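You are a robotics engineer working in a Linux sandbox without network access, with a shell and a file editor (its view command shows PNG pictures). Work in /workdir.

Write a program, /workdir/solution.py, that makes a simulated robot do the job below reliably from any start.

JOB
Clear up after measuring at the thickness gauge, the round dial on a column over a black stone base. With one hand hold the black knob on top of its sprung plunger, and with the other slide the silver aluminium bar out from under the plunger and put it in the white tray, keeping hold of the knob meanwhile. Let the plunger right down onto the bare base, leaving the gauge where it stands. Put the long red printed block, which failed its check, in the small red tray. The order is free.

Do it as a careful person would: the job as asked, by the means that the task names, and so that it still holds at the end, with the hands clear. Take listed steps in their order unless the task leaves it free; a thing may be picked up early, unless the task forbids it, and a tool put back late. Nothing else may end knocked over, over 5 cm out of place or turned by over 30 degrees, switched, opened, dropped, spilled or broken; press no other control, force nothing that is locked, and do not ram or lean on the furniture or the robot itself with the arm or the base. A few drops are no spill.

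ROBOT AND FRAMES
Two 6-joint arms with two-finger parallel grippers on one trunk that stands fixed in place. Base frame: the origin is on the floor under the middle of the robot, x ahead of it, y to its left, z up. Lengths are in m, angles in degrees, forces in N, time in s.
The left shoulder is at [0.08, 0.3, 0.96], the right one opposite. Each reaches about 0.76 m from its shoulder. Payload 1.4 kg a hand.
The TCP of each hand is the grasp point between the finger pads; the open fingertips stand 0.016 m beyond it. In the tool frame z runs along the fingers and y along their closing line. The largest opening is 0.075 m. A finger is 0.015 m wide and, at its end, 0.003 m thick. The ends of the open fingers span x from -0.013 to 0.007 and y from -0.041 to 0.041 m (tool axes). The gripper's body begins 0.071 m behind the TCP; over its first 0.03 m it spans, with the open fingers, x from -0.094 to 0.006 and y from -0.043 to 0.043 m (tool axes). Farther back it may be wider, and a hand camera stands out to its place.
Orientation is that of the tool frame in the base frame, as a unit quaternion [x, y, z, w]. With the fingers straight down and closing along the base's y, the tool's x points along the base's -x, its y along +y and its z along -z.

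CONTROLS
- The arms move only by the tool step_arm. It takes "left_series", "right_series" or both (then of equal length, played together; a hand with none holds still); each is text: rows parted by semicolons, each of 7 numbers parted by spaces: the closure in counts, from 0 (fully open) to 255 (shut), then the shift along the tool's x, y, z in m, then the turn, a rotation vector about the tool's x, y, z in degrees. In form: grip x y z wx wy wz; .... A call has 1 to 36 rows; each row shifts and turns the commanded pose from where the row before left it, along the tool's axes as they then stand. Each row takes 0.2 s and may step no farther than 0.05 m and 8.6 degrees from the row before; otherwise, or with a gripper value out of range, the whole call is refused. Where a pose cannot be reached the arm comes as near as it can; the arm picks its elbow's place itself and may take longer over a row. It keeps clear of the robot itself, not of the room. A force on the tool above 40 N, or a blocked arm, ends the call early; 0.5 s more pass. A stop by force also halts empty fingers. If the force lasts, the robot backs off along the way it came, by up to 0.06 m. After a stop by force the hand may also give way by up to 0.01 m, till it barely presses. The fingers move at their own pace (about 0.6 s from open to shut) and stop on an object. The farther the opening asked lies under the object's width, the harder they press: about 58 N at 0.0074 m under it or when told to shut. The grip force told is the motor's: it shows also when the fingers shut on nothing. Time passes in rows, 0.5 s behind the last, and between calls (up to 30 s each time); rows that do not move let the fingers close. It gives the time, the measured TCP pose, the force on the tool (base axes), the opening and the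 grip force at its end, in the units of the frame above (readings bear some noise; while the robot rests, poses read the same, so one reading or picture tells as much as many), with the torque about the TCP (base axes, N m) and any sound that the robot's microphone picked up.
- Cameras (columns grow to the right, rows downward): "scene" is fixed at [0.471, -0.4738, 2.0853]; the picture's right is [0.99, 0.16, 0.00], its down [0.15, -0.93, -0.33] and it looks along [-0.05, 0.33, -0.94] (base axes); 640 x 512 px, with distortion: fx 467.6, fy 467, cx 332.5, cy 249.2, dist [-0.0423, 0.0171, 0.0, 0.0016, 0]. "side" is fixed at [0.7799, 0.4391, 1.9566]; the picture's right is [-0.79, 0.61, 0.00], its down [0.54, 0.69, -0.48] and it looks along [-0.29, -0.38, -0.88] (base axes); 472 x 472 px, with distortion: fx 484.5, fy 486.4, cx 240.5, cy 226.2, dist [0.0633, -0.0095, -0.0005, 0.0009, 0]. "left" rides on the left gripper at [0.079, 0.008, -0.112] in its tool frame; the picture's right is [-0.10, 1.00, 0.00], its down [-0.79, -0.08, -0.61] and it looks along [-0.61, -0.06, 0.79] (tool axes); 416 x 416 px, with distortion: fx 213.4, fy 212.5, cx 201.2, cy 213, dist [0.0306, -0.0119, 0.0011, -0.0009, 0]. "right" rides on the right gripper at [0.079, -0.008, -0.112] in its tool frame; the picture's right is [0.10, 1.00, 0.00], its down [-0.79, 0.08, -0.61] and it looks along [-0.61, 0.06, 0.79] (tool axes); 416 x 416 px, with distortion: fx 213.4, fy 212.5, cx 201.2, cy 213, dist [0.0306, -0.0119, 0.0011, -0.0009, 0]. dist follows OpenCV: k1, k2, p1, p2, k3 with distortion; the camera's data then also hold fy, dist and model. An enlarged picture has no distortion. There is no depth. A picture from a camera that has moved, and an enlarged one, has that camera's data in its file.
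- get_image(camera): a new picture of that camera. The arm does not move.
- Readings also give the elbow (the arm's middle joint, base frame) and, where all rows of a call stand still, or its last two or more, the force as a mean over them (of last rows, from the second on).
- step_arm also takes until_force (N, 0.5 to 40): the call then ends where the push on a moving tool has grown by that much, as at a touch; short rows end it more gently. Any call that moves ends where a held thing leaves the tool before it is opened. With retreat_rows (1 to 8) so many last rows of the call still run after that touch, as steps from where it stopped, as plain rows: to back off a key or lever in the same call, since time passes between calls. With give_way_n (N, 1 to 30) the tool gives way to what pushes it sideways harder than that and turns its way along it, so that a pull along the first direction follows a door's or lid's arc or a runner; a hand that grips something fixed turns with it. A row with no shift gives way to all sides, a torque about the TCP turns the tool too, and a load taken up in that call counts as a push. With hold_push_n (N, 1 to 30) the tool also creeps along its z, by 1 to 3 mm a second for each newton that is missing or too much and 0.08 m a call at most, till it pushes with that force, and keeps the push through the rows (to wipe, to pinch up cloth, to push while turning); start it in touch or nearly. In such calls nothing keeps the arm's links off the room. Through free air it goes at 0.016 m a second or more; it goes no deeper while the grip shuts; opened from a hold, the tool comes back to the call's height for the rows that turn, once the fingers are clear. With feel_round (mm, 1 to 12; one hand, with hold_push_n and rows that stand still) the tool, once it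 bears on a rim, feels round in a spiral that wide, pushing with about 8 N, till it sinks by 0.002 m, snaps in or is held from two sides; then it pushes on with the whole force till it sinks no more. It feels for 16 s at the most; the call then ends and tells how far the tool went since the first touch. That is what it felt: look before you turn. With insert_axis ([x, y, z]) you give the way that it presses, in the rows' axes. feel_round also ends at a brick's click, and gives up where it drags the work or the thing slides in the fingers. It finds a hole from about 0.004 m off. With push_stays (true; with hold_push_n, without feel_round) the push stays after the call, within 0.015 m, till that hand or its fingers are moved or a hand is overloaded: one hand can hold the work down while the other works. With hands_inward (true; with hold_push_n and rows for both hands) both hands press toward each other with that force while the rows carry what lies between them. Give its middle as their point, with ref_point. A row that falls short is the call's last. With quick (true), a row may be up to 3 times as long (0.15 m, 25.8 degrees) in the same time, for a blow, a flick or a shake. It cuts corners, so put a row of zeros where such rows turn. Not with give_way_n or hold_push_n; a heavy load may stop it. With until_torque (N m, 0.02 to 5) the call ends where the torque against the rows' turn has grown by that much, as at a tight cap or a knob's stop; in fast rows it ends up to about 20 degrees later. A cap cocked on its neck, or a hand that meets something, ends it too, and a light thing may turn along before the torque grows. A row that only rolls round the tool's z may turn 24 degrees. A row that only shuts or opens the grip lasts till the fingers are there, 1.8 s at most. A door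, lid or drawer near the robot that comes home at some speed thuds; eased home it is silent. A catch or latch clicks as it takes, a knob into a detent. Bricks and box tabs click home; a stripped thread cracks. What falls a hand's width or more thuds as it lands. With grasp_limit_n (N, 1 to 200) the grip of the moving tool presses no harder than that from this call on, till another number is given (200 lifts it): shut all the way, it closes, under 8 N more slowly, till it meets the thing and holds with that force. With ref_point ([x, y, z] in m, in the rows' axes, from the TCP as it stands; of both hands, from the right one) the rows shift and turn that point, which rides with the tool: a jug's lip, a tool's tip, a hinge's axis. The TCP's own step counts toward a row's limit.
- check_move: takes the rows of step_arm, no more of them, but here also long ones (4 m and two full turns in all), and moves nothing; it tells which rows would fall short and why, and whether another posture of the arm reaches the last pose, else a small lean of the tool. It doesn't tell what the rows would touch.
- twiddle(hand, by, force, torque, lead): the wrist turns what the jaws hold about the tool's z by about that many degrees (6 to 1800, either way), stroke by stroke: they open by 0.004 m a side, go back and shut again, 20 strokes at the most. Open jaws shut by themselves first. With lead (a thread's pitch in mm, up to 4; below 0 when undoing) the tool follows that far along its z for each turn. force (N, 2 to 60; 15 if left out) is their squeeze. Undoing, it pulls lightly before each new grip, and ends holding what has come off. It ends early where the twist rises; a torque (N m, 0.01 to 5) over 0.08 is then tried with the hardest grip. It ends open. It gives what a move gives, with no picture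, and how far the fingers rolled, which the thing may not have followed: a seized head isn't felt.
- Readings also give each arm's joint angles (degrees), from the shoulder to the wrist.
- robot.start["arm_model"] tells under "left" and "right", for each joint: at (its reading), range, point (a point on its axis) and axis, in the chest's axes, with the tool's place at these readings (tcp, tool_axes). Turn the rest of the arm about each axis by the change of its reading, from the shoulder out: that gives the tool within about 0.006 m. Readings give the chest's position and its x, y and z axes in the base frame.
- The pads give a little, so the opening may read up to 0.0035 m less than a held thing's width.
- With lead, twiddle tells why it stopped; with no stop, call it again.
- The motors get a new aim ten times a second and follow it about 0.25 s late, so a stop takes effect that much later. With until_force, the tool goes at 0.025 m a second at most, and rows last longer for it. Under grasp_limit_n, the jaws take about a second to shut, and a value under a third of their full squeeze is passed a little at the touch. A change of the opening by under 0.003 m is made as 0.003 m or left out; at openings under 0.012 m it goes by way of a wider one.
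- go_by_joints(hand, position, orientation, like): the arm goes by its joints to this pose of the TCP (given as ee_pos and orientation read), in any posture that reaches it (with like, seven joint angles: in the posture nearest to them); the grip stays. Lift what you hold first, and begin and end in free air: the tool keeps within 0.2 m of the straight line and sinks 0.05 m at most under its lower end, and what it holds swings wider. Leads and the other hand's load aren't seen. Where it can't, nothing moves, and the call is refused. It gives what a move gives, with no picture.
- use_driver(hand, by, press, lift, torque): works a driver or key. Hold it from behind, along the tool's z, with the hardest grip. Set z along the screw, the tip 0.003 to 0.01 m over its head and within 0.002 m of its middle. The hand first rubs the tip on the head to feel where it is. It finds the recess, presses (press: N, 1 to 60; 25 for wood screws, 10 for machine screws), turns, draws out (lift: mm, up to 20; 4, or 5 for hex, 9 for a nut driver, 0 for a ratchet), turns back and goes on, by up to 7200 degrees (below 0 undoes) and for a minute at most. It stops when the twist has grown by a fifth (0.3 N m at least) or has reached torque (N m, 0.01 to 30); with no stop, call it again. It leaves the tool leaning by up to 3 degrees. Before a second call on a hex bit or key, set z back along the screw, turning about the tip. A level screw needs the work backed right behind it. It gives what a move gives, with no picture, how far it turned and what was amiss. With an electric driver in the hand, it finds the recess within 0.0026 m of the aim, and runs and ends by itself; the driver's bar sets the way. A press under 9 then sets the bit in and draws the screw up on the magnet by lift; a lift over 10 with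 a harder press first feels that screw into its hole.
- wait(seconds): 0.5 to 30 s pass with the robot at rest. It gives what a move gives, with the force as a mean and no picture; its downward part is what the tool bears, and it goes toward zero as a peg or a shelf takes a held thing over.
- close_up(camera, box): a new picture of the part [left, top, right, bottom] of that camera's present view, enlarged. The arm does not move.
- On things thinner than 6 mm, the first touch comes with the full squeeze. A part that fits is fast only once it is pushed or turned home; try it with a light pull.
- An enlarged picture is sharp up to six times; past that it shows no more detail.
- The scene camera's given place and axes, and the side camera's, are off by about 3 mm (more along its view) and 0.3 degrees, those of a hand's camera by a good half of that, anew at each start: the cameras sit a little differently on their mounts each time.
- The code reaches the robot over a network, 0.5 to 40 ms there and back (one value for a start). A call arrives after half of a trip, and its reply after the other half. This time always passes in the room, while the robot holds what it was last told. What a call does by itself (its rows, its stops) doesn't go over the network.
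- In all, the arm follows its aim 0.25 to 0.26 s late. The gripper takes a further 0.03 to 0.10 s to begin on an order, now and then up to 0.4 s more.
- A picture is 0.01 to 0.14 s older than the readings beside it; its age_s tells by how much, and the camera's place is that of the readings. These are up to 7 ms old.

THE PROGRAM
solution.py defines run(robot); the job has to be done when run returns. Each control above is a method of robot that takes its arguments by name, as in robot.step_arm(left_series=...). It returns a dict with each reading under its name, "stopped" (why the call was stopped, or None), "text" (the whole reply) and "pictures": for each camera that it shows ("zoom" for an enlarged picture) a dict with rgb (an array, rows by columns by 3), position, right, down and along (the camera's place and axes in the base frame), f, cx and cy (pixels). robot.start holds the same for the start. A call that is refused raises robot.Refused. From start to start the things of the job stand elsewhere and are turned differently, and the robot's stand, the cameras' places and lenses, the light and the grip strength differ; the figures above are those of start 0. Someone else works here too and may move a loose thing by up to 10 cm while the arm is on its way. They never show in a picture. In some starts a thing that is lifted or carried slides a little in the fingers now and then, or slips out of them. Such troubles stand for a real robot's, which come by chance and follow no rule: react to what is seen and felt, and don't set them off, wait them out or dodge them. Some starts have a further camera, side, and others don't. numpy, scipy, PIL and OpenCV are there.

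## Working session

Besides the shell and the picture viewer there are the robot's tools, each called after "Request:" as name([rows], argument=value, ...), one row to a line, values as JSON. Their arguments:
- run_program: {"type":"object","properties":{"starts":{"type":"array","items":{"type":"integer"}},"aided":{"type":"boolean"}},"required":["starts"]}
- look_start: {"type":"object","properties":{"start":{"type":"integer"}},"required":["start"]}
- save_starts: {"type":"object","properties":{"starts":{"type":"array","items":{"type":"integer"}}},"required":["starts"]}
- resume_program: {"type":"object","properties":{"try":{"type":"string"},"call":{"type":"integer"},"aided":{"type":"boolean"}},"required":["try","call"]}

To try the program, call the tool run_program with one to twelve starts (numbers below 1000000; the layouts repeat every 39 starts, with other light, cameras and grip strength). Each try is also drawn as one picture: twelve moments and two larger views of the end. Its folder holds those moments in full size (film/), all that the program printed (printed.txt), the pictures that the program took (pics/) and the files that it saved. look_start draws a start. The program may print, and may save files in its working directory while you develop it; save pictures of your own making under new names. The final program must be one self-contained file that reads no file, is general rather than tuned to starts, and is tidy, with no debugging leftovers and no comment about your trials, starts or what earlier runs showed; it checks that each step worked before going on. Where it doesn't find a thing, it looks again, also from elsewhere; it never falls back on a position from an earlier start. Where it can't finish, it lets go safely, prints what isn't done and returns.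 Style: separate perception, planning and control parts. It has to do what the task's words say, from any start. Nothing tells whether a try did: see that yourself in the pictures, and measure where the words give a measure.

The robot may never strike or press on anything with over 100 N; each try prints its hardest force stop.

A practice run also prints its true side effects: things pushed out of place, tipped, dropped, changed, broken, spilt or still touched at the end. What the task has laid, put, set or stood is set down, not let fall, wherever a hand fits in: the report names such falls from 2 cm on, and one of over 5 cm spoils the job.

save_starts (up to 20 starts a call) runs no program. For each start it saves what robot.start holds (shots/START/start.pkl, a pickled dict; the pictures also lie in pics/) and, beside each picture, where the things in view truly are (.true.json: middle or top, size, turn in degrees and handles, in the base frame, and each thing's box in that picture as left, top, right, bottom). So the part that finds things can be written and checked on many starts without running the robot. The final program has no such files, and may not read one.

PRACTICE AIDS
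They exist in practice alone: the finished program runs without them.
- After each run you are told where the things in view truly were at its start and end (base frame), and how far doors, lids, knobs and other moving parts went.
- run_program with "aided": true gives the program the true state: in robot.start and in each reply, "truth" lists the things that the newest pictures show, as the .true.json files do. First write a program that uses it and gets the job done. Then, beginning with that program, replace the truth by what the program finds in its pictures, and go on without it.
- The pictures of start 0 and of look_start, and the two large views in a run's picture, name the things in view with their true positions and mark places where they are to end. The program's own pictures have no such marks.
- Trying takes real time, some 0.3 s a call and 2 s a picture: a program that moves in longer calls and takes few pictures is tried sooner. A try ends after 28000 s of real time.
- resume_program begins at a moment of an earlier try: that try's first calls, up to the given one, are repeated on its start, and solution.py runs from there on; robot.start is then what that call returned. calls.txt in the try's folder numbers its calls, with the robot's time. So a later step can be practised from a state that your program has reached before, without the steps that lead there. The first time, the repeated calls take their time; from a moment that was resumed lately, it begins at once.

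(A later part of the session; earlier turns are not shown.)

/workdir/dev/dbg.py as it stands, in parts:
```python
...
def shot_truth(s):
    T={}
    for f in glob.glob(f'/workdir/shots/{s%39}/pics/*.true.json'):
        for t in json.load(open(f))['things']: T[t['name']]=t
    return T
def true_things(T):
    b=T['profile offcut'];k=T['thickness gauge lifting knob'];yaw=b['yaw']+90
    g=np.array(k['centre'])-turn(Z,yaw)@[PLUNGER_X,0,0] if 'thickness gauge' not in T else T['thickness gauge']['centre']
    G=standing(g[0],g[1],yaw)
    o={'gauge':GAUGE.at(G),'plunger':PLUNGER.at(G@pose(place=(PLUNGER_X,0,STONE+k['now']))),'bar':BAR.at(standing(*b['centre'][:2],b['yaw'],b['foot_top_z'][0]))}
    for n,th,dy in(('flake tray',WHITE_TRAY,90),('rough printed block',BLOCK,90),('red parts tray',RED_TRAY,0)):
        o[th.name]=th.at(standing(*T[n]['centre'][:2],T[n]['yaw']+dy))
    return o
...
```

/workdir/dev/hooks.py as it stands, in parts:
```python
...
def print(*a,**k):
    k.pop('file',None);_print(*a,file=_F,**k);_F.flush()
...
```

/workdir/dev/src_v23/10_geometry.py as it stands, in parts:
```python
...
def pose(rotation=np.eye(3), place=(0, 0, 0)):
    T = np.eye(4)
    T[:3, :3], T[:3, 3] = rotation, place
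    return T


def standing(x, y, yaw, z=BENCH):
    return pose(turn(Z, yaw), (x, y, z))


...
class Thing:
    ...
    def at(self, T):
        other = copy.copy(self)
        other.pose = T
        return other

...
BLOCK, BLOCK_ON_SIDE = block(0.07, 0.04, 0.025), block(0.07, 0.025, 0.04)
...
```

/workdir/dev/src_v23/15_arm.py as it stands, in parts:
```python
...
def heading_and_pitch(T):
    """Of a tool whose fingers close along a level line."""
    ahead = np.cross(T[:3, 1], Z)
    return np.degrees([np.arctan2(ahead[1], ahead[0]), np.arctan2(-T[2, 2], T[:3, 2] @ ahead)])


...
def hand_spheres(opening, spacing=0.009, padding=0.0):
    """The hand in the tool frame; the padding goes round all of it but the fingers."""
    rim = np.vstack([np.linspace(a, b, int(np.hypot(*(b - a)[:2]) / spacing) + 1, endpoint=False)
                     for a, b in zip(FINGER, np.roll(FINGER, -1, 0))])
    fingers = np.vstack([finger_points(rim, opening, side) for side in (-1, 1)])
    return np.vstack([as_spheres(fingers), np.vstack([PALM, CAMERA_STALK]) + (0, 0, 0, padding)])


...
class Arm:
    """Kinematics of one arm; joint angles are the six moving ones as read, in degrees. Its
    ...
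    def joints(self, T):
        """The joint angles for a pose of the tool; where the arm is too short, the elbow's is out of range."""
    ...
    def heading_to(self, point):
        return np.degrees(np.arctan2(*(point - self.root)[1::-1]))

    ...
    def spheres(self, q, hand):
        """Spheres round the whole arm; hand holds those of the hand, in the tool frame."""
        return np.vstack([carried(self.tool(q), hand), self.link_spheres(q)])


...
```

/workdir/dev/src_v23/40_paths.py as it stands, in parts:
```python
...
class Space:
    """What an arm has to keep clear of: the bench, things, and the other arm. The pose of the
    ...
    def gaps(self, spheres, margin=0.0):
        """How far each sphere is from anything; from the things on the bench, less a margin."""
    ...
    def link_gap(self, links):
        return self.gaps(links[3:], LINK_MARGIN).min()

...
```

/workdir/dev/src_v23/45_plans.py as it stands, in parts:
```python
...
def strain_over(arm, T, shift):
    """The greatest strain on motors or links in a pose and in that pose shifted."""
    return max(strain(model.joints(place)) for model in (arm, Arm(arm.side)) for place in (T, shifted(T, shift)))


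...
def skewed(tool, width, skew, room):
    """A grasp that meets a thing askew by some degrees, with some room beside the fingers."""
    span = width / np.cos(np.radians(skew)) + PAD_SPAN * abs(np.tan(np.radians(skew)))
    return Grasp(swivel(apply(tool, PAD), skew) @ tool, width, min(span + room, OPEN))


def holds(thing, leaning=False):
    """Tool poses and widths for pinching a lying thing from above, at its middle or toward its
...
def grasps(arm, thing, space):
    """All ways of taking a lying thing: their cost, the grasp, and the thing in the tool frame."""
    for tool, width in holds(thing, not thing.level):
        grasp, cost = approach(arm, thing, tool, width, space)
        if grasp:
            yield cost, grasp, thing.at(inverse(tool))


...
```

Request:
run_program(starts=[868,869,870,871,872,873,874,875,876,877,878,879])

```text
start 868: the program ran to its end; ended at 394 s after 263 calls; force stops 0; side effects: none; picture: runs/067_start868/film.png
truly, at the start (base frame, m): thickness gauge lifting knob middle [0.514, -0.33, 1.087], slid to 0.0195 (shut 0.0, open 0.04); profile offcut middle [0.525, -0.327, 0.91], turned -135.0 degrees; flake tray middle [0.774, -0.243, 0.88], turned -105.0 degrees; rough printed block middle [0.342, -0.53, 0.872], turned -74.0 degrees; red parts tray middle [0.387, -0.694, 0.873], turned 164.0 degrees; thickness gauge zero button middle [0.502, -0.319, 1.003], slid to -0.0 (shut 0.0, open 0.003); thickness gauge middle [0.537, -0.354, 0.975], turned -135.0 degrees; thickness gauge power switch middle [0.558, -0.374, 1.037], turned to -12.0 degrees (shut -12.0, open 12.0); assembly bench fittings drawer middle [0.69, -0.365, 0.745], slid to 0.0 (shut 0.0, open 0.33); printed knob middle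 [0.587, -0.615, 0.871], turned -135.0 degrees
truly, at the end (base frame, m): thickness gauge lifting knob middle [0.511, -0.328, 1.067], slid to -0.0 (shut 0.0, open 0.04); profile offcut middle [0.761, -0.237, 0.874], turned -147.0 degrees; flake tray middle [0.756, -0.239, 0.88], turned -94.0 degrees; rough printed block middle [0.394, -0.694, 0.876], turned -107.0 degrees; red parts tray middle [0.393, -0.696, 0.873], turned 161.0 degrees; thickness gauge zero button middle [0.5, -0.316, 1.003], slid to -0.0 (shut 0.0, open 0.003); thickness gauge power switch middle [0.556, -0.372, 1.037], turned to -12.0 degrees (shut -12.0, open 12.0); thickness gauge middle [0.535, -0.351, 0.975], turned -135.0 degrees; printed knob middle [0.587, -0.615, 0.871], turned -135.0 degrees; ribbon roll middle [0.552, -0.693, 0.881], turned -135.0 degrees; ribbon roll middle [0.488, -0.757, 0.881], turned -135.0 degrees; assembly bench prints drawer middle [0.301, -0.753, 0.745], slid to 0.0 (shut 0.0, open 0.33); battery cell middle [0.392, -0.831, 0.869], turned -135.0 degrees; layer-shifted test cube middle [0.679, -0.596, 0.87], turned -126.0 degrees; unfinished test cube middle [0.658, -0.643, 0.867], turned -117.0 degrees
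truly, parts that move: thickness gauge lifting knob slides from 0 (shut) to 40 (open) mm: 19.5 at the start, -0 to 29.9 on the way, -0 at the end; thickness gauge zero button slides from 0 (shut) to 3 (open) mm: -0 at the start, -0 to -0 on the way, -0 at the end; thickness gauge power switch turns from -12 (shut) to 12 (open) degrees: -12 at the start, -12 to -12 on the way, -12 at the end; assembly bench fittings drawer slides from 0 (shut) to 330 (open) mm: 0 at the start, 0 to 0 on the way, 0 at the end; assembly bench prints drawer slides from 0 (shut) to 330 (open) mm: 0 at the start, 0 to 0 on the way, 0 at the end; tag printer print button slides from 0 (shut) to 3 (open) mm: -0 at the start, -0 to -0 on the way, -0 at the end; tag printer power switch turns from -12 (shut) to 12 (open) degrees: -12 at the start, -12 to -12 on the way, -12 at the end; first printed roller bearing slides from 0 (shut) to 6 (open) mm: 0 at the start, 0 to 0 on the way, 0 at the end

start 869: the program ran to its end; ended at 228 s after 175 calls; force stops 0; side effects: none; picture: runs/067_start869/film.png
truly, at the start (base frame, m): thickness gauge lifting knob middle [0.497, 0.03, 1.087], slid to 0.0195 (shut 0.0, open 0.04); profile offcut middle [0.502, 0.04, 0.91], turned -90.0 degrees; flake tray middle [0.629, 0.212, 0.88], turned -33.0 degrees; rough printed block middle [0.609, -0.094, 0.872], turned 47.0 degrees; red parts tray middle [0.568, -0.402, 0.873], turned -78.0 degrees; thickness gauge middle [0.53, 0.03, 0.975], turned -90.0 degrees; thickness gauge zero button middle [0.48, 0.03, 1.003], slid to -0.0 (shut 0.0, open 0.003); assembly bench prints drawer middle [0.646, -0.42, 0.745], slid to 0.0 (shut 0.0, open 0.33); assembly bench fittings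 drawer middle [0.646, 0.13, 0.745], slid to 0.0 (shut 0.0, open 0.33); thickness gauge power switch middle [0.56, 0.03, 1.037], turned to -12.0 degrees (shut -12.0, open 12.0); printed gear middle [0.76, 0.32, 0.869], turned -90.0 degrees; ribbon roll middle [0.78, -0.29, 0.881], turned -90.0 degrees; battery cell middle [0.765, -0.41, 0.869], turned -90.0 degrees; ribbon roll middle [0.78, -0.2, 0.881], turned -90.0 degrees; printed knob middle [0.75, -0.12, 0.871], turned -90.0 degrees; printed housing middle [0.78, 0.41, 0.869], turned -90.0 degrees
truly, at the end (base frame, m): thickness gauge lifting knob middle [0.497, 0.03, 1.067], slid to -0.0 (shut 0.0, open 0.04); profile offcut middle [0.629, 0.212, 0.874], turned 21.0 degrees; flake tray middle [0.629, 0.212, 0.88], turned -33.0 degrees; rough printed block middle [0.568, -0.402, 0.876], turned 9.0 degrees; red parts tray middle [0.568, -0.402, 0.873], turned -78.0 degrees; assembly bench prints drawer middle [0.646, -0.42, 0.745], slid to 0.0 (shut 0.0, open 0.33); thickness gauge zero button middle [0.48, 0.03, 1.003], slid to -0.0 (shut 0.0, open 0.003)
truly, parts that move: thickness gauge lifting knob slides from 0 (shut) to 40 (open) mm: 19.5 at the start, 0 to 34.1 on the way, -0 at the end; thickness gauge zero button slides from 0 (shut) to 3 (open) mm: -0 at the start, -0 to -0 on the way, -0 at the end; assembly bench prints drawer slides from 0 (shut) to 330 (open) mm: 0 at the start, 0 to 0 on the way, 0 at the end; assembly bench fittings drawer slides from 0 (shut) to 330 (open) mm: 0 at the start, 0 to 0 on the way, 0 at the end; thickness gauge power switch turns from -12 (shut) to 12 (open) degrees: -12 at the start, -12 to -12 on the way, -12 at the end; cell tester cradle spring contact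 slides from 0 (shut) to 5 (open) mm: -0 at the start, -0 to -0 on the way, -0 at the end; second printed roller bearing slides from 0 (shut) to 6 (open) mm: 0 at the start, 0 to 0 on the way, 0 at the end; first printed roller bearing slides from 0 (shut) to 6 (open) mm: 0 at the start, 0 to 0 on the way, 0 at the end

start 870: the program ran to its end; ended at 216 s after 154 calls; force stops 0; side effects: none; picture: runs/067_start870/film.png
truly, at the start (base frame, m): thickness gauge lifting knob middle [0.497, 0.03, 1.087], slid to 0.0195 (shut 0.0, open 0.04); profile offcut middle [0.502, 0.04, 0.91], turned -90.0 degrees; flake tray middle [0.637, 0.346, 0.88], turned -78.0 degrees; rough printed block middle [0.545, -0.214, 0.872], turned -180.0 degrees; red parts tray middle [0.541, -0.359, 0.873], turned -6.0 degrees; thickness gauge middle [0.53, 0.03, 0.975], turned -90.0 degrees; thickness gauge zero button middle [0.48, 0.03, 1.003], slid to -0.0 (shut 0.0, open 0.003); assembly bench prints drawer middle [0.646, -0.42, 0.745], slid to 0.0 (shut 0.0, open 0.33); assembly bench fittings drawer middle [0.646, 0.13, 0.745], slid to 0.0 (shut 0.0, open 0.33); thickness gauge power switch middle [0.56, 0.03, 1.037], turned to -12.0 degrees (shut -12.0, open 12.0); printed gear middle [0.76, 0.32, 0.869], turned -90.0 degrees; ribbon roll middle [0.78, -0.29, 0.881], turned -90.0 degrees; battery cell middle [0.765, -0.41, 0.869], turned -90.0 degrees; ribbon roll middle [0.78, -0.2, 0.881], turned -90.0 degrees; printed knob middle [0.75, -0.12, 0.871], turned -90.0 degrees; printed housing middle [0.78, 0.41, 0.869], turned -90.0 degrees
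truly, at the end (base frame, m): thickness gauge lifting knob middle [0.497, 0.03, 1.067], slid to -0.0 (shut 0.0, open 0.04); profile offcut middle [0.64, 0.347, 0.874], turned -21.0 degrees; flake tray middle [0.637, 0.346, 0.88], turned -78.0 degrees; rough printed block middle [0.543, -0.355, 0.876], turned 84.0 degrees; red parts tray middle [0.541, -0.359, 0.873], turned -5.0 degrees; assembly bench prints drawer middle [0.646, -0.42, 0.745], slid to 0.0 (shut 0.0, open 0.33); thickness gauge zero button middle [0.48, 0.03, 1.003], slid to -0.0 (shut 0.0, open 0.003)
truly, parts that move: thickness gauge lifting knob slides from 0 (shut) to 40 (open) mm: 19.5 at the start, -0 to 30.7 on the way, -0 at the end; thickness gauge zero button slides from 0 (shut) to 3 (open) mm: -0 at the start, -0 to -0 on the way, -0 at the end; assembly bench prints drawer slides from 0 (shut) to 330 (open) mm: 0 at the start, 0 to 0 on the way, 0 at the end; assembly bench fittings drawer slides from 0 (shut) to 330 (open) mm: 0 at the start, 0 to 0 on the way, 0 at the end; thickness gauge power switch turns from -12 (shut) to 12 (open) degrees: -12 at the start, -12 to -12 on the way, -12 at the end; second printed roller bearing slides from 0 (shut) to 6 (open) mm: 0 at the start, 0 to 0 on the way, 0 at the end; first printed roller bearing slides from 0 (shut) to 6 (open) mm: 0 at the start, 0 to 0 on the way, 0 at the end; third printed roller bearing slides from 0 (shut) to 6 (open) mm: 0 at the start, 0 to 0 on the way, 0 at the end

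start 871: the program ran to its end; ended at 69 s after 58 calls; force stops 0; side effects: none; picture: runs/067_start871/film.png
truly, at the start (base frame, m): thickness gauge lifting knob middle [0.655, -0.401, 1.087], slid to 0.0195 (shut 0.0, open 0.04); profile offcut middle [0.666, -0.398, 0.91], turned -135.0 degrees; flake tray middle [0.827, -0.245, 0.88], turned -109.0 degrees; rough printed block middle [0.41, -0.683, 0.872], turned 41.0 degrees; red parts tray middle [0.508, -0.791, 0.873], turned 133.0 degrees; thickness gauge zero button middle [0.644, -0.389, 1.003], slid to -0.0 (shut 0.0, open 0.003); thickness gauge middle [0.679, -0.424, 0.975], turned -135.0 degrees; thickness gauge power switch middle [0.7, -0.445, 1.037], turned to -12.0 degrees (shut -12.0, open 12.0)
truly, at the end (base frame, m): thickness gauge lifting knob middle [0.655, -0.401, 1.087], slid to 0.0195 (shut 0.0, open 0.04); profile offcut middle [0.666, -0.398, 0.91], turned -135.0 degrees; flake tray middle [0.827, -0.245, 0.88], turned -109.0 degrees; rough printed block middle [0.507, -0.783, 0.876], turned 45.0 degrees; red parts tray middle [0.503, -0.785, 0.873], turned 134.0 degrees; thickness gauge zero button middle [0.644, -0.389, 1.003], slid to -0.0 (shut 0.0, open 0.003); thickness gauge middle [0.679, -0.424, 0.975], turned -135.0 degrees; thickness gauge power switch middle [0.7, -0.445, 1.037], turned to -12.0 degrees (shut -12.0, open 12.0)
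truly, parts that move: thickness gauge lifting knob slides from 0 (shut) to 40 (open) mm: 19.5 at the start, 19.5 to 19.5 on the way, 19.5 at the end; thickness gauge zero button slides from 0 (shut) to 3 (open) mm: -0 at the start, -0 to -0 on the way, -0 at the end; thickness gauge power switch turns from -12 (shut) to 12 (open) degrees: -12 at the start, -12 to -12 on the way, -12 at the end; assembly bench prints drawer slides from 0 (shut) to 330 (open) mm: 0 at the start, 0 to 0 on the way, 0 at the end; tag printer print button slides from 0 (shut) to 3 (open) mm: -0 at the start, -0 to -0 on the way, -0 at the end; cell tester cradle spring contact slides from 0 (shut) to 5 (open) mm: -0 at the start, -0 to -0 on the way, -0 at the end; tag printer power switch turns from -12 (shut) to 12 (open) degrees: -12 at the start, -12 to -12 on the way, -12 at the end
Not done: clearing the gauge, because the hands cannot reach both the knob and the bar.

start 872: the program ran to its end; ended at 288 s after 187 calls; force stops 0; side effects: none; picture: runs/067_start872/film.png
truly, at the start (base frame, m): thickness gauge lifting knob middle [0.497, -0.02, 1.087], slid to 0.0195 (shut 0.0, open 0.04); profile offcut middle [0.502, -0.01, 0.91], turned -90.0 degrees; flake tray middle [0.525, 0.32, 0.88], turned 105.0 degrees; rough printed block middle [0.578, -0.208, 0.872], turned -82.0 degrees; red parts tray middle [0.56, -0.471, 0.873], turned 167.0 degrees; thickness gauge middle [0.53, -0.02, 0.975], turned -90.0 degrees; assembly bench prints drawer middle [0.646, -0.47, 0.745], slid to 0.0 (shut 0.0, open 0.33); assembly bench fittings drawer middle [0.646, 0.08, 0.745], slid to 0.0 (shut 0.0, open 0.33); thickness gauge power switch middle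 [0.56, -0.02, 1.037], turned to -12.0 degrees (shut -12.0, open 12.0); printed gear middle [0.76, 0.27, 0.869], turned -90.0 degrees; printed knob middle [0.75, -0.17, 0.871], turned -90.0 degrees; ribbon roll middle [0.78, -0.34, 0.881], turned -90.0 degrees; ribbon roll middle [0.78, -0.25, 0.881], turned -90.0 degrees; printed housing middle [0.78, 0.36, 0.869], turned -90.0 degrees; battery cell middle [0.765, -0.46, 0.869], turned -90.0 degrees; first printed roller bearing middle [0.79, 0.18, 0.879], slid to 0.0 (shut 0.0, open 0.006)
truly, at the end (base frame, m): thickness gauge lifting knob middle [0.497, -0.02, 1.067], slid to -0.0 (shut 0.0, open 0.04); profile offcut middle [0.526, 0.32, 0.874], turned -21.0 degrees; flake tray middle [0.525, 0.32, 0.88], turned 105.0 degrees; rough printed block middle [0.558, -0.471, 0.876], turned -103.0 degrees; red parts tray middle [0.56, -0.471, 0.873], turned 167.0 degrees; assembly bench prints drawer middle [0.646, -0.47, 0.745], slid to 0.0 (shut 0.0, open 0.33)
truly, parts that move: thickness gauge lifting knob slides from 0 (shut) to 40 (open) mm: 19.5 at the start, -0 to 31.7 on the way, -0 at the end; assembly bench prints drawer slides from 0 (shut) to 330 (open) mm: 0 at the start, 0 to 0 on the way, 0 at the end; assembly bench fittings drawer slides from 0 (shut) to 330 (open) mm: 0 at the start, 0 to 0 on the way, 0 at the end; thickness gauge power switch turns from -12 (shut) to 12 (open) degrees: -12 at the start, -12 to -12 on the way, -12 at the end; first printed roller bearing slides from 0 (shut) to 6 (open) mm: 0 at the start, 0 to 0 on the way, 0 at the end; cell tester cradle spring contact slides from 0 (shut) to 5 (open) mm: -0 at the start, -0 to -0 on the way, -0 at the end; second printed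 roller bearing slides from 0 (shut) to 6 (open) mm: 0 at the start, 0 to 0 on the way, 0 at the end; thickness gauge zero button slides from 0 (shut) to 3 (open) mm: -0 at the start, -0 to -0 on the way, -0 at the end

start 873: the program ran to its end; ended at 184 s after 145 calls; force stops 0; side effects: none; picture: runs/067_start873/film.png
truly, at the start (base frame, m): thickness gauge lifting knob middle [0.497, 0.08, 1.087], slid to 0.0195 (shut 0.0, open 0.04); profile offcut middle [0.502, 0.09, 0.91], turned -90.0 degrees; flake tray middle [0.526, 0.38, 0.88], turned 68.0 degrees; rough printed block middle [0.641, -0.085, 0.872], turned 30.0 degrees; red parts tray middle [0.546, -0.327, 0.873], turned -75.0 degrees; thickness gauge middle [0.53, 0.08, 0.975], turned -90.0 degrees; thickness gauge zero button middle [0.48, 0.08, 1.003], slid to -0.0 (shut 0.0, open 0.003); assembly bench prints drawer middle [0.646, -0.37, 0.745], slid to 0.0 (shut 0.0, open 0.33); assembly bench fittings drawer middle [0.646, 0.18, 0.745], slid to 0.0 (shut 0.0, open 0.33); thickness gauge power switch middle [0.56, 0.08, 1.037], turned to -12.0 degrees (shut -12.0, open 12.0); printed gear middle [0.76, 0.37, 0.869], turned -90.0 degrees; battery cell middle [0.765, -0.36, 0.869], turned -90.0 degrees; ribbon roll middle [0.78, -0.24, 0.881], turned -90.0 degrees; printed bracket middle [0.75, 0.12, 0.877], turned -90.0 degrees; first printed roller bearing middle [0.79, 0.28, 0.879], slid to 0.0 (shut 0.0, open 0.006); printed roller middle [0.79, 0.28, 0.868], turned -90.0 degrees
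truly, at the end (base frame, m): thickness gauge lifting knob middle [0.497, 0.08, 1.067], slid to -0.0 (shut 0.0, open 0.04); profile offcut middle [0.529, 0.382, 0.874], turned 13.0 degrees; flake tray middle [0.526, 0.38, 0.88], turned 68.0 degrees; rough printed block middle [0.544, -0.327, 0.876], turned 14.0 degrees; red parts tray middle [0.546, -0.327, 0.873], turned -75.0 degrees; thickness gauge zero button middle [0.48, 0.08, 1.003], slid to -0.0 (shut 0.0, open 0.003); thickness gauge middle [0.53, 0.08, 0.975], turned -90.0 degrees; thickness gauge power switch middle [0.56, 0.08, 1.037], turned to -12.0 degrees (shut -12.0, open 12.0); assembly bench prints drawer middle [0.646, -0.37, 0.745], slid to 0.0 (shut 0.0, open 0.33)
truly, parts that move: thickness gauge lifting knob slides from 0 (shut) to 40 (open) mm: 19.5 at the start, -0 to 32.7 on the way, -0 at the end; thickness gauge zero button slides from 0 (shut) to 3 (open) mm: -0 at the start, -0 to -0 on the way, -0 at the end; assembly bench prints drawer slides from 0 (shut) to 330 (open) mm: 0 at the start, 0 to 0 on the way, 0 at the end; assembly bench fittings drawer slides from 0 (shut) to 330 (open) mm: 0 at the start, 0 to 0 on the way, 0 at the end; thickness gauge power switch turns from -12 (shut) to 12 (open) degrees: -12 at the start, -12 to -12 on the way, -12 at the end; first printed roller bearing slides from 0 (shut) to 6 (open) mm: 0 at the start, 0 to 0 on the way, 0 at the end; second printed roller bearing slides from 0 (shut) to 6 (open) mm: 0 at the start, 0 to 0 on the way, 0 at the end; third printed roller bearing slides from 0 (shut) to 6 (open) mm: 0 at the start, 0 to 0 on the way, 0 at the end

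start 874: the program ran to its end; ended at 178 s after 145 calls; force stops 0; side effects: none; picture: runs/067_start874/film.png
truly, at the start (base frame, m): thickness gauge lifting knob middle [0.547, 0.08, 1.087], slid to 0.0195 (shut 0.0, open 0.04); profile offcut middle [0.552, 0.09, 0.91], turned -90.0 degrees; flake tray middle [0.555, 0.403, 0.88], turned 107.0 degrees; rough printed block middle [0.576, -0.189, 0.872], turned 139.0 degrees; red parts tray middle [0.697, -0.198, 0.873], turned 77.0 degrees; thickness gauge zero button middle [0.53, 0.08, 1.003], slid to -0.0 (shut 0.0, open 0.003); thickness gauge middle [0.58, 0.08, 0.975], turned -90.0 degrees; assembly bench prints drawer middle [0.696, -0.37, 0.745], slid to 0.0 (shut 0.0, open 0.33); thickness gauge power switch middle [0.61, 0.08, 1.037], turned to -12.0 degrees (shut -12.0, open 12.0); assembly bench fittings drawer middle [0.696, 0.18, 0.745], slid to 0.0 (shut 0.0, open 0.33); printed gear middle [0.81, 0.37, 0.869], turned -90.0 degrees; battery cell middle [0.815, -0.36, 0.869], turned -90.0 degrees; printed bracket middle [0.8, 0.12, 0.877], turned -90.0 degrees; ribbon roll middle [0.83, -0.24, 0.881], turned -90.0 degrees; first printed roller bearing middle [0.84, 0.28, 0.879], slid to 0.0 (shut 0.0, open 0.006); printed roller middle [0.84, 0.28, 0.868], turned -90.0 degrees
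truly, at the end (base frame, m): thickness gauge lifting knob middle [0.547, 0.08, 1.067], slid to -0.0 (shut 0.0, open 0.04); profile offcut middle [0.559, 0.403, 0.874], turned -19.0 degrees; flake tray middle [0.555, 0.403, 0.88], turned 107.0 degrees; rough printed block middle [0.699, -0.197, 0.876], turned 167.0 degrees; red parts tray middle [0.697, -0.198, 0.873], turned 77.0 degrees; thickness gauge zero button middle [0.53, 0.08, 1.003], slid to -0.0 (shut 0.0, open 0.003)
truly, parts that move: thickness gauge lifting knob slides from 0 (shut) to 40 (open) mm: 19.5 at the start, -0 to 33.5 on the way, -0 at the end; thickness gauge zero button slides from 0 (shut) to 3 (open) mm: -0 at the start, -0 to -0 on the way, -0 at the end; assembly bench prints drawer slides from 0 (shut) to 330 (open) mm: 0 at the start, 0 to 0 on the way, 0 at the end; thickness gauge power switch turns from -12 (shut) to 12 (open) degrees: -12 at the start, -12 to -12 on the way, -12 at the end; assembly bench fittings drawer slides from 0 (shut) to 330 (open) mm: 0 at the start, 0 to 0 on the way, 0 at the end; first printed roller bearing slides from 0 (shut) to 6 (open) mm: 0 at the start, 0 to 0 on the way, 0 at the end; second printed roller bearing slides from 0 (shut) to 6 (open) mm: 0 at the start, 0 to 0 on the way, 0 at the end; third printed roller bearing slides from 0 (shut) to 6 (open) mm: 0 at the start, 0 to 0 on the way, 0 at the end

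start 875: the program ran to its end; ended at 46 s after 54 calls; force stops 0; side effects: none; picture: runs/067_start875/film.png
truly, at the start (base frame, m): thickness gauge lifting knob middle [0.597, -0.37, 1.087], slid to 0.0195 (shut 0.0, open 0.04); profile offcut middle [0.602, -0.36, 0.91], turned -90.0 degrees; flake tray middle [0.656, -0.075, 0.88], turned 99.0 degrees; rough printed block middle [0.704, -0.662, 0.872], turned -157.0 degrees; red parts tray middle [0.592, -0.74, 0.873], turned 117.0 degrees; assembly bench swatches drawer middle [0.746, 0.28, 0.745], slid to 0.0 (shut 0.0, open 0.33)
truly, at the end (base frame, m): thickness gauge lifting knob middle [0.597, -0.37, 1.087], slid to 0.0195 (shut 0.0, open 0.04); profile offcut middle [0.602, -0.36, 0.91], turned -90.0 degrees; flake tray middle [0.656, -0.075, 0.88], turned 99.0 degrees; rough printed block middle [0.704, -0.662, 0.872], turned -157.0 degrees; red parts tray middle [0.592, -0.74, 0.873], turned 117.0 degrees; thickness gauge zero button middle [0.58, -0.37, 1.003], slid to -0.0 (shut 0.0, open 0.003); thickness gauge middle [0.63, -0.37, 0.975], turned -90.0 degrees; thickness gauge power switch middle [0.66, -0.37, 1.037], turned to -12.0 degrees (shut -12.0, open 12.0)
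truly, parts that move: thickness gauge lifting knob slides from 0 (shut) to 40 (open) mm: 19.5 at the start, 19.5 to 19.5 on the way, 19.5 at the end; assembly bench swatches drawer slides from 0 (shut) to 330 (open) mm: 0 at the start, 0 to 0 on the way, 0 at the end; thickness gauge zero button slides from 0 (shut) to 3 (open) mm: -0 at the start, -0 to -0 on the way, -0 at the end; thickness gauge power switch turns from -12 (shut) to 12 (open) degrees: -12 at the start, -12 to -12 on the way, -12 at the end
Not done: putting the block in the red tray, because the block is out of reach.
Not done: clearing the gauge, because the hands cannot reach both the knob and the bar.

start 876: the program ran to its end; ended at 210 s after 156 calls; force stops 0; side effects: none; picture: runs/067_start876/film.png
truly, at the start (base frame, m): thickness gauge lifting knob middle [0.497, 0.03, 1.087], slid to 0.0195 (shut 0.0, open 0.04); profile offcut middle [0.502, 0.04, 0.91], turned -90.0 degrees; flake tray middle [0.682, 0.194, 0.88], turned 178.0 degrees; rough printed block middle [0.561, -0.161, 0.872], turned 48.0 degrees; red parts tray middle [0.61, -0.265, 0.873], turned -57.0 degrees; thickness gauge middle [0.53, 0.03, 0.975], turned -90.0 degrees; thickness gauge zero button middle [0.48, 0.03, 1.003], slid to -0.0 (shut 0.0, open 0.003); assembly bench prints drawer middle [0.646, -0.42, 0.745], slid to 0.0 (shut 0.0, open 0.33); assembly bench fittings drawer middle [0.646, 0.13, 0.745], slid to 0.0 (shut 0.0, open 0.33); thickness gauge power switch middle [0.56, 0.03, 1.037], turned to -12.0 degrees (shut -12.0, open 12.0); printed gear middle [0.76, 0.32, 0.869], turned -90.0 degrees; ribbon roll middle [0.78, -0.29, 0.881], turned -90.0 degrees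; battery cell middle [0.765, -0.41, 0.869], turned -90.0 degrees; ribbon roll middle [0.78, -0.2, 0.881], turned -90.0 degrees; printed knob middle [0.75, -0.12, 0.871], turned -90.0 degrees; printed housing middle [0.78, 0.41, 0.869], turned -90.0 degrees
truly, at the end (base frame, m): thickness gauge lifting knob middle [0.497, 0.03, 1.067], slid to -0.0 (shut 0.0, open 0.04); profile offcut middle [0.687, 0.194, 0.874], turned -53.0 degrees; flake tray middle [0.682, 0.194, 0.88], turned 178.0 degrees; rough printed block middle [0.607, -0.263, 0.876], turned 38.0 degrees; red parts tray middle [0.609, -0.262, 0.873], turned -56.0 degrees; assembly bench prints drawer middle [0.646, -0.42, 0.745], slid to 0.0 (shut 0.0, open 0.33); thickness gauge zero button middle [0.48, 0.03, 1.003], slid to -0.0 (shut 0.0, open 0.003)
truly, parts that move: thickness gauge lifting knob slides from 0 (shut) to 40 (open) mm: 19.5 at the start, 0 to 31.8 on the way, -0 at the end; thickness gauge zero button slides from 0 (shut) to 3 (open) mm: -0 at the start, -0 to -0 on the way, -0 at the end; assembly bench prints drawer slides from 0 (shut) to 330 (open) mm: 0 at the start, 0 to 0 on the way, 0 at the end; assembly bench fittings drawer slides from 0 (shut) to 330 (open) mm: 0 at the start, 0 to 0 on the way, 0 at the end; thickness gauge power switch turns from -12 (shut) to 12 (open) degrees: -12 at the start, -12 to -12 on the way, -12 at the end; second printed roller bearing slides from 0 (shut) to 6 (open) mm: 0 at the start, 0 to 0 on the way, 0 at the end; first printed roller bearing slides from 0 (shut) to 6 (open) mm: 0 at the start, 0 to 0 on the way, 0 at the end; third printed roller bearing slides from 0 (shut) to 6 (open) mm: 0 at the start, 0 to 0 on the way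, 0 at the end

start 877: the program ran to its end; ended at 231 s after 174 calls; force stops 0; side effects: none; picture: runs/067_start877/film.png
truly, at the start (base frame, m): thickness gauge lifting knob middle [0.497, -0.02, 1.087], slid to 0.0195 (shut 0.0, open 0.04); profile offcut middle [0.502, -0.01, 0.91], turned -90.0 degrees; flake tray middle [0.582, 0.236, 0.88], turned -84.0 degrees; rough printed block middle [0.646, -0.352, 0.872], turned 164.0 degrees; red parts tray middle [0.607, -0.247, 0.873], turned 15.0 degrees; thickness gauge middle [0.53, -0.02, 0.975], turned -90.0 degrees; thickness gauge zero button middle [0.48, -0.02, 1.003], slid to -0.0 (shut 0.0, open 0.003); assembly bench prints drawer middle [0.646, -0.47, 0.745], slid to 0.0 (shut 0.0, open 0.33); thickness gauge power switch middle [0.56, -0.02, 1.037], turned to -12.0 degrees (shut -12.0, open 12.0); assembly bench fittings drawer middle [0.646, 0.08, 0.745], slid to 0.0 (shut 0.0, open 0.33); printed gear middle [0.76, 0.27, 0.869], turned -90.0 degrees; printed knob middle [0.75, -0.17, 0.871], turned -90.0 degrees; ribbon roll middle [0.78, -0.34, 0.881], turned -90.0 degrees; ribbon roll middle [0.78, -0.25, 0.881], turned -90.0 degrees; printed housing middle [0.78, 0.36, 0.869], turned -90.0 degrees; battery cell middle [0.765, -0.46, 0.869], turned -90.0 degrees
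truly, at the end (base frame, m): thickness gauge lifting knob middle [0.497, -0.02, 1.067], slid to -0.0 (shut 0.0, open 0.04); profile offcut middle [0.584, 0.238, 0.874], turned -34.0 degrees; flake tray middle [0.582, 0.236, 0.88], turned -84.0 degrees; rough printed block middle [0.61, -0.246, 0.876], turned 102.0 degrees; red parts tray middle [0.611, -0.246, 0.873], turned 14.0 degrees; assembly bench prints drawer middle [0.646, -0.47, 0.745], slid to 0.0 (shut 0.0, open 0.33)
truly, parts that move: thickness gauge lifting knob slides from 0 (shut) to 40 (open) mm: 19.5 at the start, -0 to 32.4 on the way, -0 at the end; thickness gauge zero button slides from 0 (shut) to 3 (open) mm: -0 at the start, -0 to -0 on the way, -0 at the end; assembly bench prints drawer slides from 0 (shut) to 330 (open) mm: 0 at the start, 0 to 0 on the way, 0 at the end; thickness gauge power switch turns from -12 (shut) to 12 (open) degrees: -12 at the start, -12 to -12 on the way, -12 at the end; assembly bench fittings drawer slides from 0 (shut) to 330 (open) mm: 0 at the start, 0 to 0 on the way, 0 at the end; cell tester cradle spring contact slides from 0 (shut) to 5 (open) mm: -0 at the start, -0 to -0 on the way, -0 at the end; tag printer power switch turns from -12 (shut) to 12 (open) degrees: -12 at the start, -12 to -12 on the way, -12 at the end; second printed roller bearing slides from 0 (shut) to 6 (open) mm: 0 at the start, 0 to 0 on the way, 0 at the end

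start 878: the program ran to its end; ended at 231 s after 185 calls; force stops 0; side effects: none; picture: runs/067_start878/film.png
truly, at the start (base frame, m): thickness gauge lifting knob middle [0.497, 0.03, 1.087], slid to 0.0195 (shut 0.0, open 0.04); profile offcut middle [0.502, 0.04, 0.91], turned -90.0 degrees; flake tray middle [0.559, 0.386, 0.88], turned 169.0 degrees; rough printed block middle [0.537, -0.241, 0.872], turned -32.0 degrees; red parts tray middle [0.53, -0.349, 0.873], turned -124.0 degrees; thickness gauge middle [0.53, 0.03, 0.975], turned -90.0 degrees; thickness gauge zero button middle [0.48, 0.03, 1.003], slid to -0.0 (shut 0.0, open 0.003); assembly bench prints drawer middle [0.646, -0.42, 0.745], slid to 0.0 (shut 0.0, open 0.33); assembly bench fittings drawer middle [0.646, 0.13, 0.745], slid to 0.0 (shut 0.0, open 0.33); thickness gauge power switch middle [0.56, 0.03, 1.037], turned to -12.0 degrees (shut -12.0, open 12.0); printed gear middle [0.76, 0.32, 0.869], turned -90.0 degrees; battery cell middle [0.765, -0.41, 0.869], turned -90.0 degrees; ribbon roll middle [0.78, -0.29, 0.881], turned -90.0 degrees; printed housing middle [0.78, 0.41, 0.869], turned -90.0 degrees; first printed roller bearing middle [0.79, 0.23, 0.879], slid to 0.0 (shut 0.0, open 0.006); printed roller middle [0.79, 0.23, 0.868], turned -90.0 degrees
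truly, at the end (base frame, m): thickness gauge lifting knob middle [0.497, 0.03, 1.067], slid to -0.0 (shut 0.0, open 0.04); profile offcut middle [0.563, 0.389, 0.874], turned 45.0 degrees; flake tray middle [0.559, 0.386, 0.88], turned 169.0 degrees; rough printed block middle [0.533, -0.348, 0.876], turned -37.0 degrees; red parts tray middle [0.531, -0.346, 0.873], turned -126.0 degrees; thickness gauge zero button middle [0.48, 0.03, 1.003], slid to -0.0 (shut 0.0, open 0.003)
truly, parts that move: thickness gauge lifting knob slides from 0 (shut) to 40 (open) mm: 19.5 at the start, 0 to 32.3 on the way, -0 at the end; thickness gauge zero button slides from 0 (shut) to 3 (open) mm: -0 at the start, -0 to -0 on the way, -0 at the end; assembly bench prints drawer slides from 0 (shut) to 330 (open) mm: 0 at the start, 0 to 0 on the way, 0 at the end; assembly bench fittings drawer slides from 0 (shut) to 330 (open) mm: 0 at the start, 0 to 0 on the way, 0 at the end; thickness gauge power switch turns from -12 (shut) to 12 (open) degrees: -12 at the start, -12 to -12 on the way, -12 at the end; first printed roller bearing slides from 0 (shut) to 6 (open) mm: 0 at the start, 0 to 0 on the way, 0 at the end; second printed roller bearing slides from 0 (shut) to 6 (open) mm: 0 at the start, 0 to 0 on the way, 0 at the end; third printed roller bearing slides from 0 (shut) to 6 (open) mm: 0 at the start, 0 to 0 on the way, 0 at the end

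start 879: the program ran to its end; ended at 242 s after 160 calls; force stops 0; side effects: none; picture: runs/067_start879/film.png
truly, at the start (base frame, m): thickness gauge lifting knob middle [0.497, 0.03, 1.087], slid to 0.0195 (shut 0.0, open 0.04); profile offcut middle [0.502, 0.04, 0.91], turned -90.0 degrees; flake tray middle [0.554, 0.409, 0.88], turned -83.0 degrees; rough printed block middle [0.677, -0.142, 0.872], turned -79.0 degrees; red parts tray middle [0.67, -0.318, 0.873], turned 160.0 degrees; thickness gauge middle [0.53, 0.03, 0.975], turned -90.0 degrees; thickness gauge zero button middle [0.48, 0.03, 1.003], slid to -0.0 (shut 0.0, open 0.003); assembly bench prints drawer middle [0.646, -0.42, 0.745], slid to 0.0 (shut 0.0, open 0.33); assembly bench fittings drawer middle [0.646, 0.13, 0.745], slid to 0.0 (shut 0.0, open 0.33); thickness gauge power switch middle [0.56, 0.03, 1.037], turned to -12.0 degrees (shut -12.0, open 12.0); printed gear middle [0.76, 0.32, 0.869], turned -90.0 degrees; ribbon roll middle [0.78, -0.29, 0.881], turned -90.0 degrees; battery cell middle [0.765, -0.41, 0.869], turned -90.0 degrees; ribbon roll middle [0.78, -0.2, 0.881], turned -90.0 degrees; first printed roller bearing middle [0.79, 0.23, 0.879], slid to 0.0 (shut 0.0, open 0.006); printed housing middle [0.78, 0.41, 0.869], turned -90.0 degrees
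truly, at the end (base frame, m): thickness gauge lifting knob middle [0.497, 0.03, 1.067], slid to -0.0 (shut 0.0, open 0.04); profile offcut middle [0.555, 0.411, 0.874], turned 39.0 degrees; flake tray middle [0.554, 0.409, 0.88], turned -83.0 degrees; rough printed block middle [0.645, -0.051, 0.872], turned -83.0 degrees; red parts tray middle [0.67, -0.318, 0.873], turned 160.0 degrees; assembly bench prints drawer middle [0.646, -0.42, 0.745], slid to 0.0 (shut 0.0, open 0.33); thickness gauge zero button middle [0.48, 0.03, 1.003], slid to -0.0 (shut 0.0, open 0.003)
truly, parts that move: thickness gauge lifting knob slides from 0 (shut) to 40 (open) mm: 19.5 at the start, -0 to 32.3 on the way, -0 at the end; thickness gauge zero button slides from 0 (shut) to 3 (open) mm: -0 at the start, -0 to -0 on the way, -0 at the end; assembly bench prints drawer slides from 0 (shut) to 330 (open) mm: 0 at the start, 0 to 0 on the way, 0 at the end; assembly bench fittings drawer slides from 0 (shut) to 330 (open) mm: 0 at the start, 0 to 0 on the way, 0 at the end; thickness gauge power switch turns from -12 (shut) to 12 (open) degrees: -12 at the start, -12 to -12 on the way, -12 at the end; first printed roller bearing slides from 0 (shut) to 6 (open) mm: 0 at the start, 0 to 0 on the way, 0 at the end; second printed roller bearing slides from 0 (shut) to 6 (open) mm: 0 at the start, 0 to 0 on the way, 0 at the end; third printed roller bearing slides from 0 (shut) to 6 (open) mm: 0 at the start, 0 to 0 on the way, 0 at the end
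Not done: putting the block in the red tray, because the block is out of reach.
```

View /workdir/runs/067_start879/film.png

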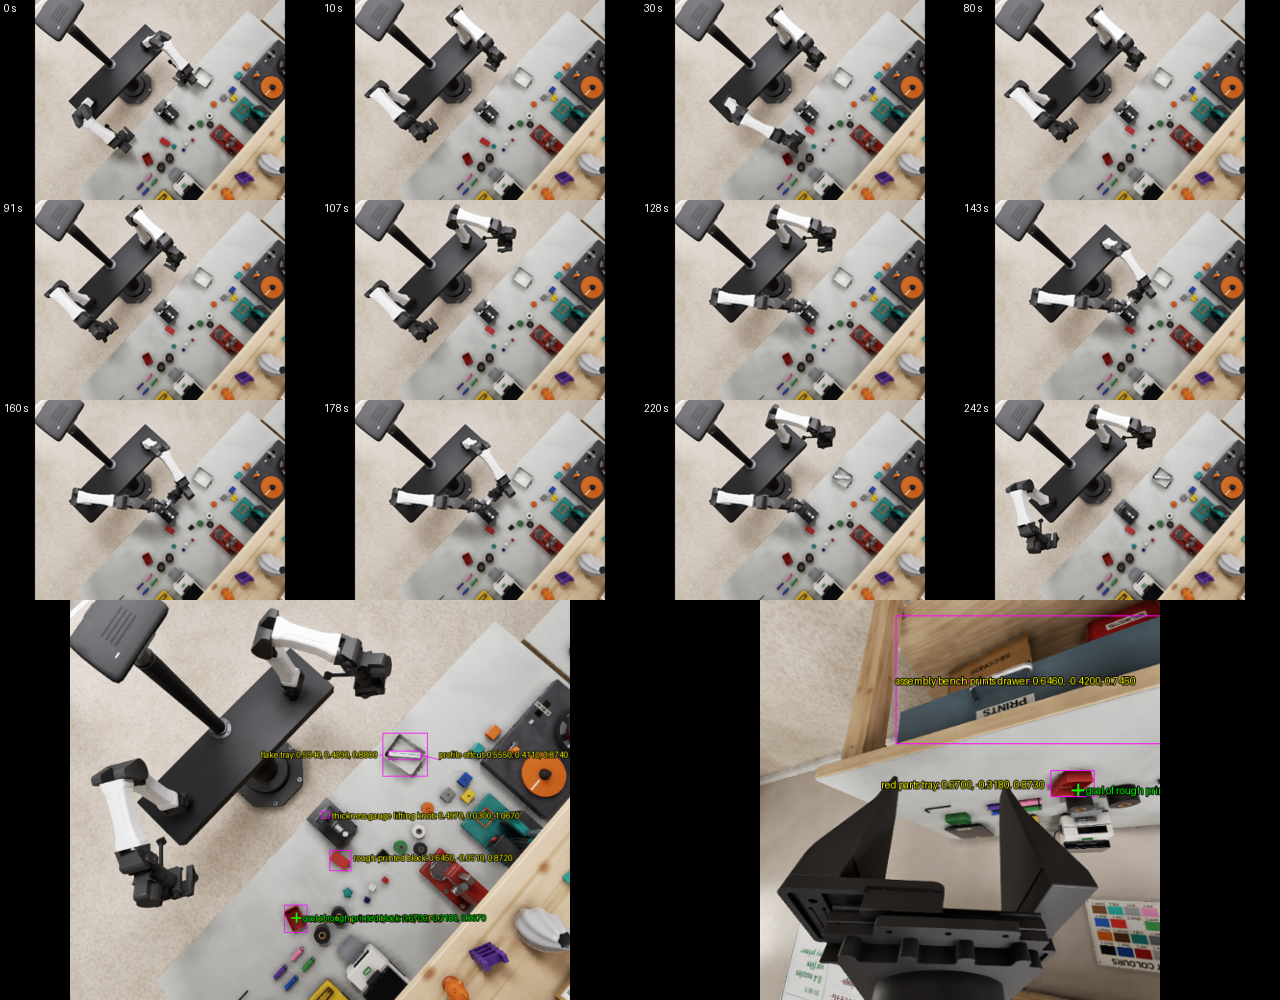

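```bash
cd /workdir/dev; cat > m1.py <<'EOF'
from dbg import *
for s,p in((879,(0.645,-0.051,-83+90)),(865,(0.684,-0.507,-144+90)),(875,(0.704,-0.662,-157+90))):
    th=true_things(shot_truth(s))
    bench=th['gauge'].pose@pose(place=-0.08*X)
    blk=BLOCK.at(standing(*p))
    others=[t for k,t in th.items() if k!='block']
    for side in('right','left'):
        arm=Arm(side);print(s,side,'%.0f %.3f'%(arm.heading_to(blk.middle),np.linalg.norm((blk.middle-arm.root)[:2])))
        sp=Space(others,bench)
        for nm,sp_ in(('all',sp),('none',Space([],bench))):
            g=list(grasps(arm,blk,sp_));print('  ',nm,len(g),[round(float(c),1) for c,_,_ in sorted(g,key=lambda x:x[0])][:6])
        best=[]
        for tool,w in holds(blk):
            for skew in range(-50,51,10):
                g=skewed(tool,w,skew,0.012);T=blk.pose@g.tool;q=arm.joints(T)
                if strain_over(arm,T,0.04*Z)<np.inf:
                    hand=hand_spheres(g.opening,0.005,0.004);own,links=np.split(arm.spheres(q,hand),[len(hand)])
                    best.append((round(min(sp.gaps(own).min(),sp.link_gap(links))*1000,1),round(sp.gaps(own).min()*1000,1),round(sp.link_gap(links)*1000,1),skew,w,np.round(heading_and_pitch(T)),round(strain_over(arm,T,0.04*Z),1)))
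        for b in sorted(best,key=lambda b:-b[0])[:8]: print('     ',*b)
EOF
export OMP_NUM_THREADS=1; PYTHONPATH=.:$PYTHONPATH python m1.py
```

```text
879 right 23 0.636
   all 0 []
   none 8 [0.9, 1.0, 1.2, 1.2, 1.6, 2.7]
      3.1 3.1 98.7 50 0.04 [57. 40.] 0.5
      3.1 3.1 98.7 -40 0.07 [57. 40.] 0.5
      2.9 2.9 100.5 -50 0.07 [47. 35.] 0.1
      2.9 2.9 116.0 -40 0.07 [57. 35.] 0.2
      2.9 2.9 130.9 -30 0.07 [67. 35.] 0.9
      2.5 2.5 103.8 50 0.04 [57. 35.] 0.2
      2.5 2.5 103.8 -40 0.07 [57. 35.] 0.2
      2.0 2.0 79.1 40 0.04 [47. 45.] 1.2
879 left -31 0.682
   all 0 []
   none 4 [4.4, 5.3, 5.8, 9.0]
      -11.2 -11.2 -10.0 0 0.04 [ 7. 30.] 2.0
      -11.2 -11.2 -6.8 0 0.04 [ 7. 30.] 0.6
      -24.4 -24.4 -19.0 20 0.06999999999999999 [-63.  30.] 0.6
      -25.8 -12.2 -25.8 -10 0.04 [-3. 30.] 0.2
      -27.0 -10.8 -27.0 -10 0.04 [-3. 35.] 0.4
      -27.9 -27.9 -24.9 20 0.06999999999999999 [-63.  30.] 1.9
      -28.6 -9.1 -28.6 -10 0.04 [-3. 35.] 1.0
      -31.5 -11.8 -31.5 -10 0.04 [-3. 30.] 0.2
865 right -18 0.657
   all 0 []
   none 6 [1.8, 2.9, 3.3, 3.3, 3.7, 8.4]
      12.0 12.0 17.9 50 0.04 [-4. 40.] 0.4
      12.0 12.0 14.5 50 0.04 [-4. 45.] 0.7
      12.0 12.0 17.9 -40 0.07 [-4. 40.] 0.4
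      12.0 12.0 25.6 -30 0.07 [ 6. 40.] 2.0
      10.6 12.0 10.6 50 0.04 [-4. 40.] 0.2
      6.5 12.0 6.5 40 0.04 [-14.  40.] 0.3
      6.5 12.0 6.5 -50 0.07 [-14.  40.] 0.3
      2.9 2.9 13.1 50 0.04 [-4. 35.] 0.2
865 left -52 1.020
   all 0 []
   none 0 []
875 right -29 0.739
   all 0 []
   none 0 []
875 left -56 1.158
   all 0 []
   none 0 []
```

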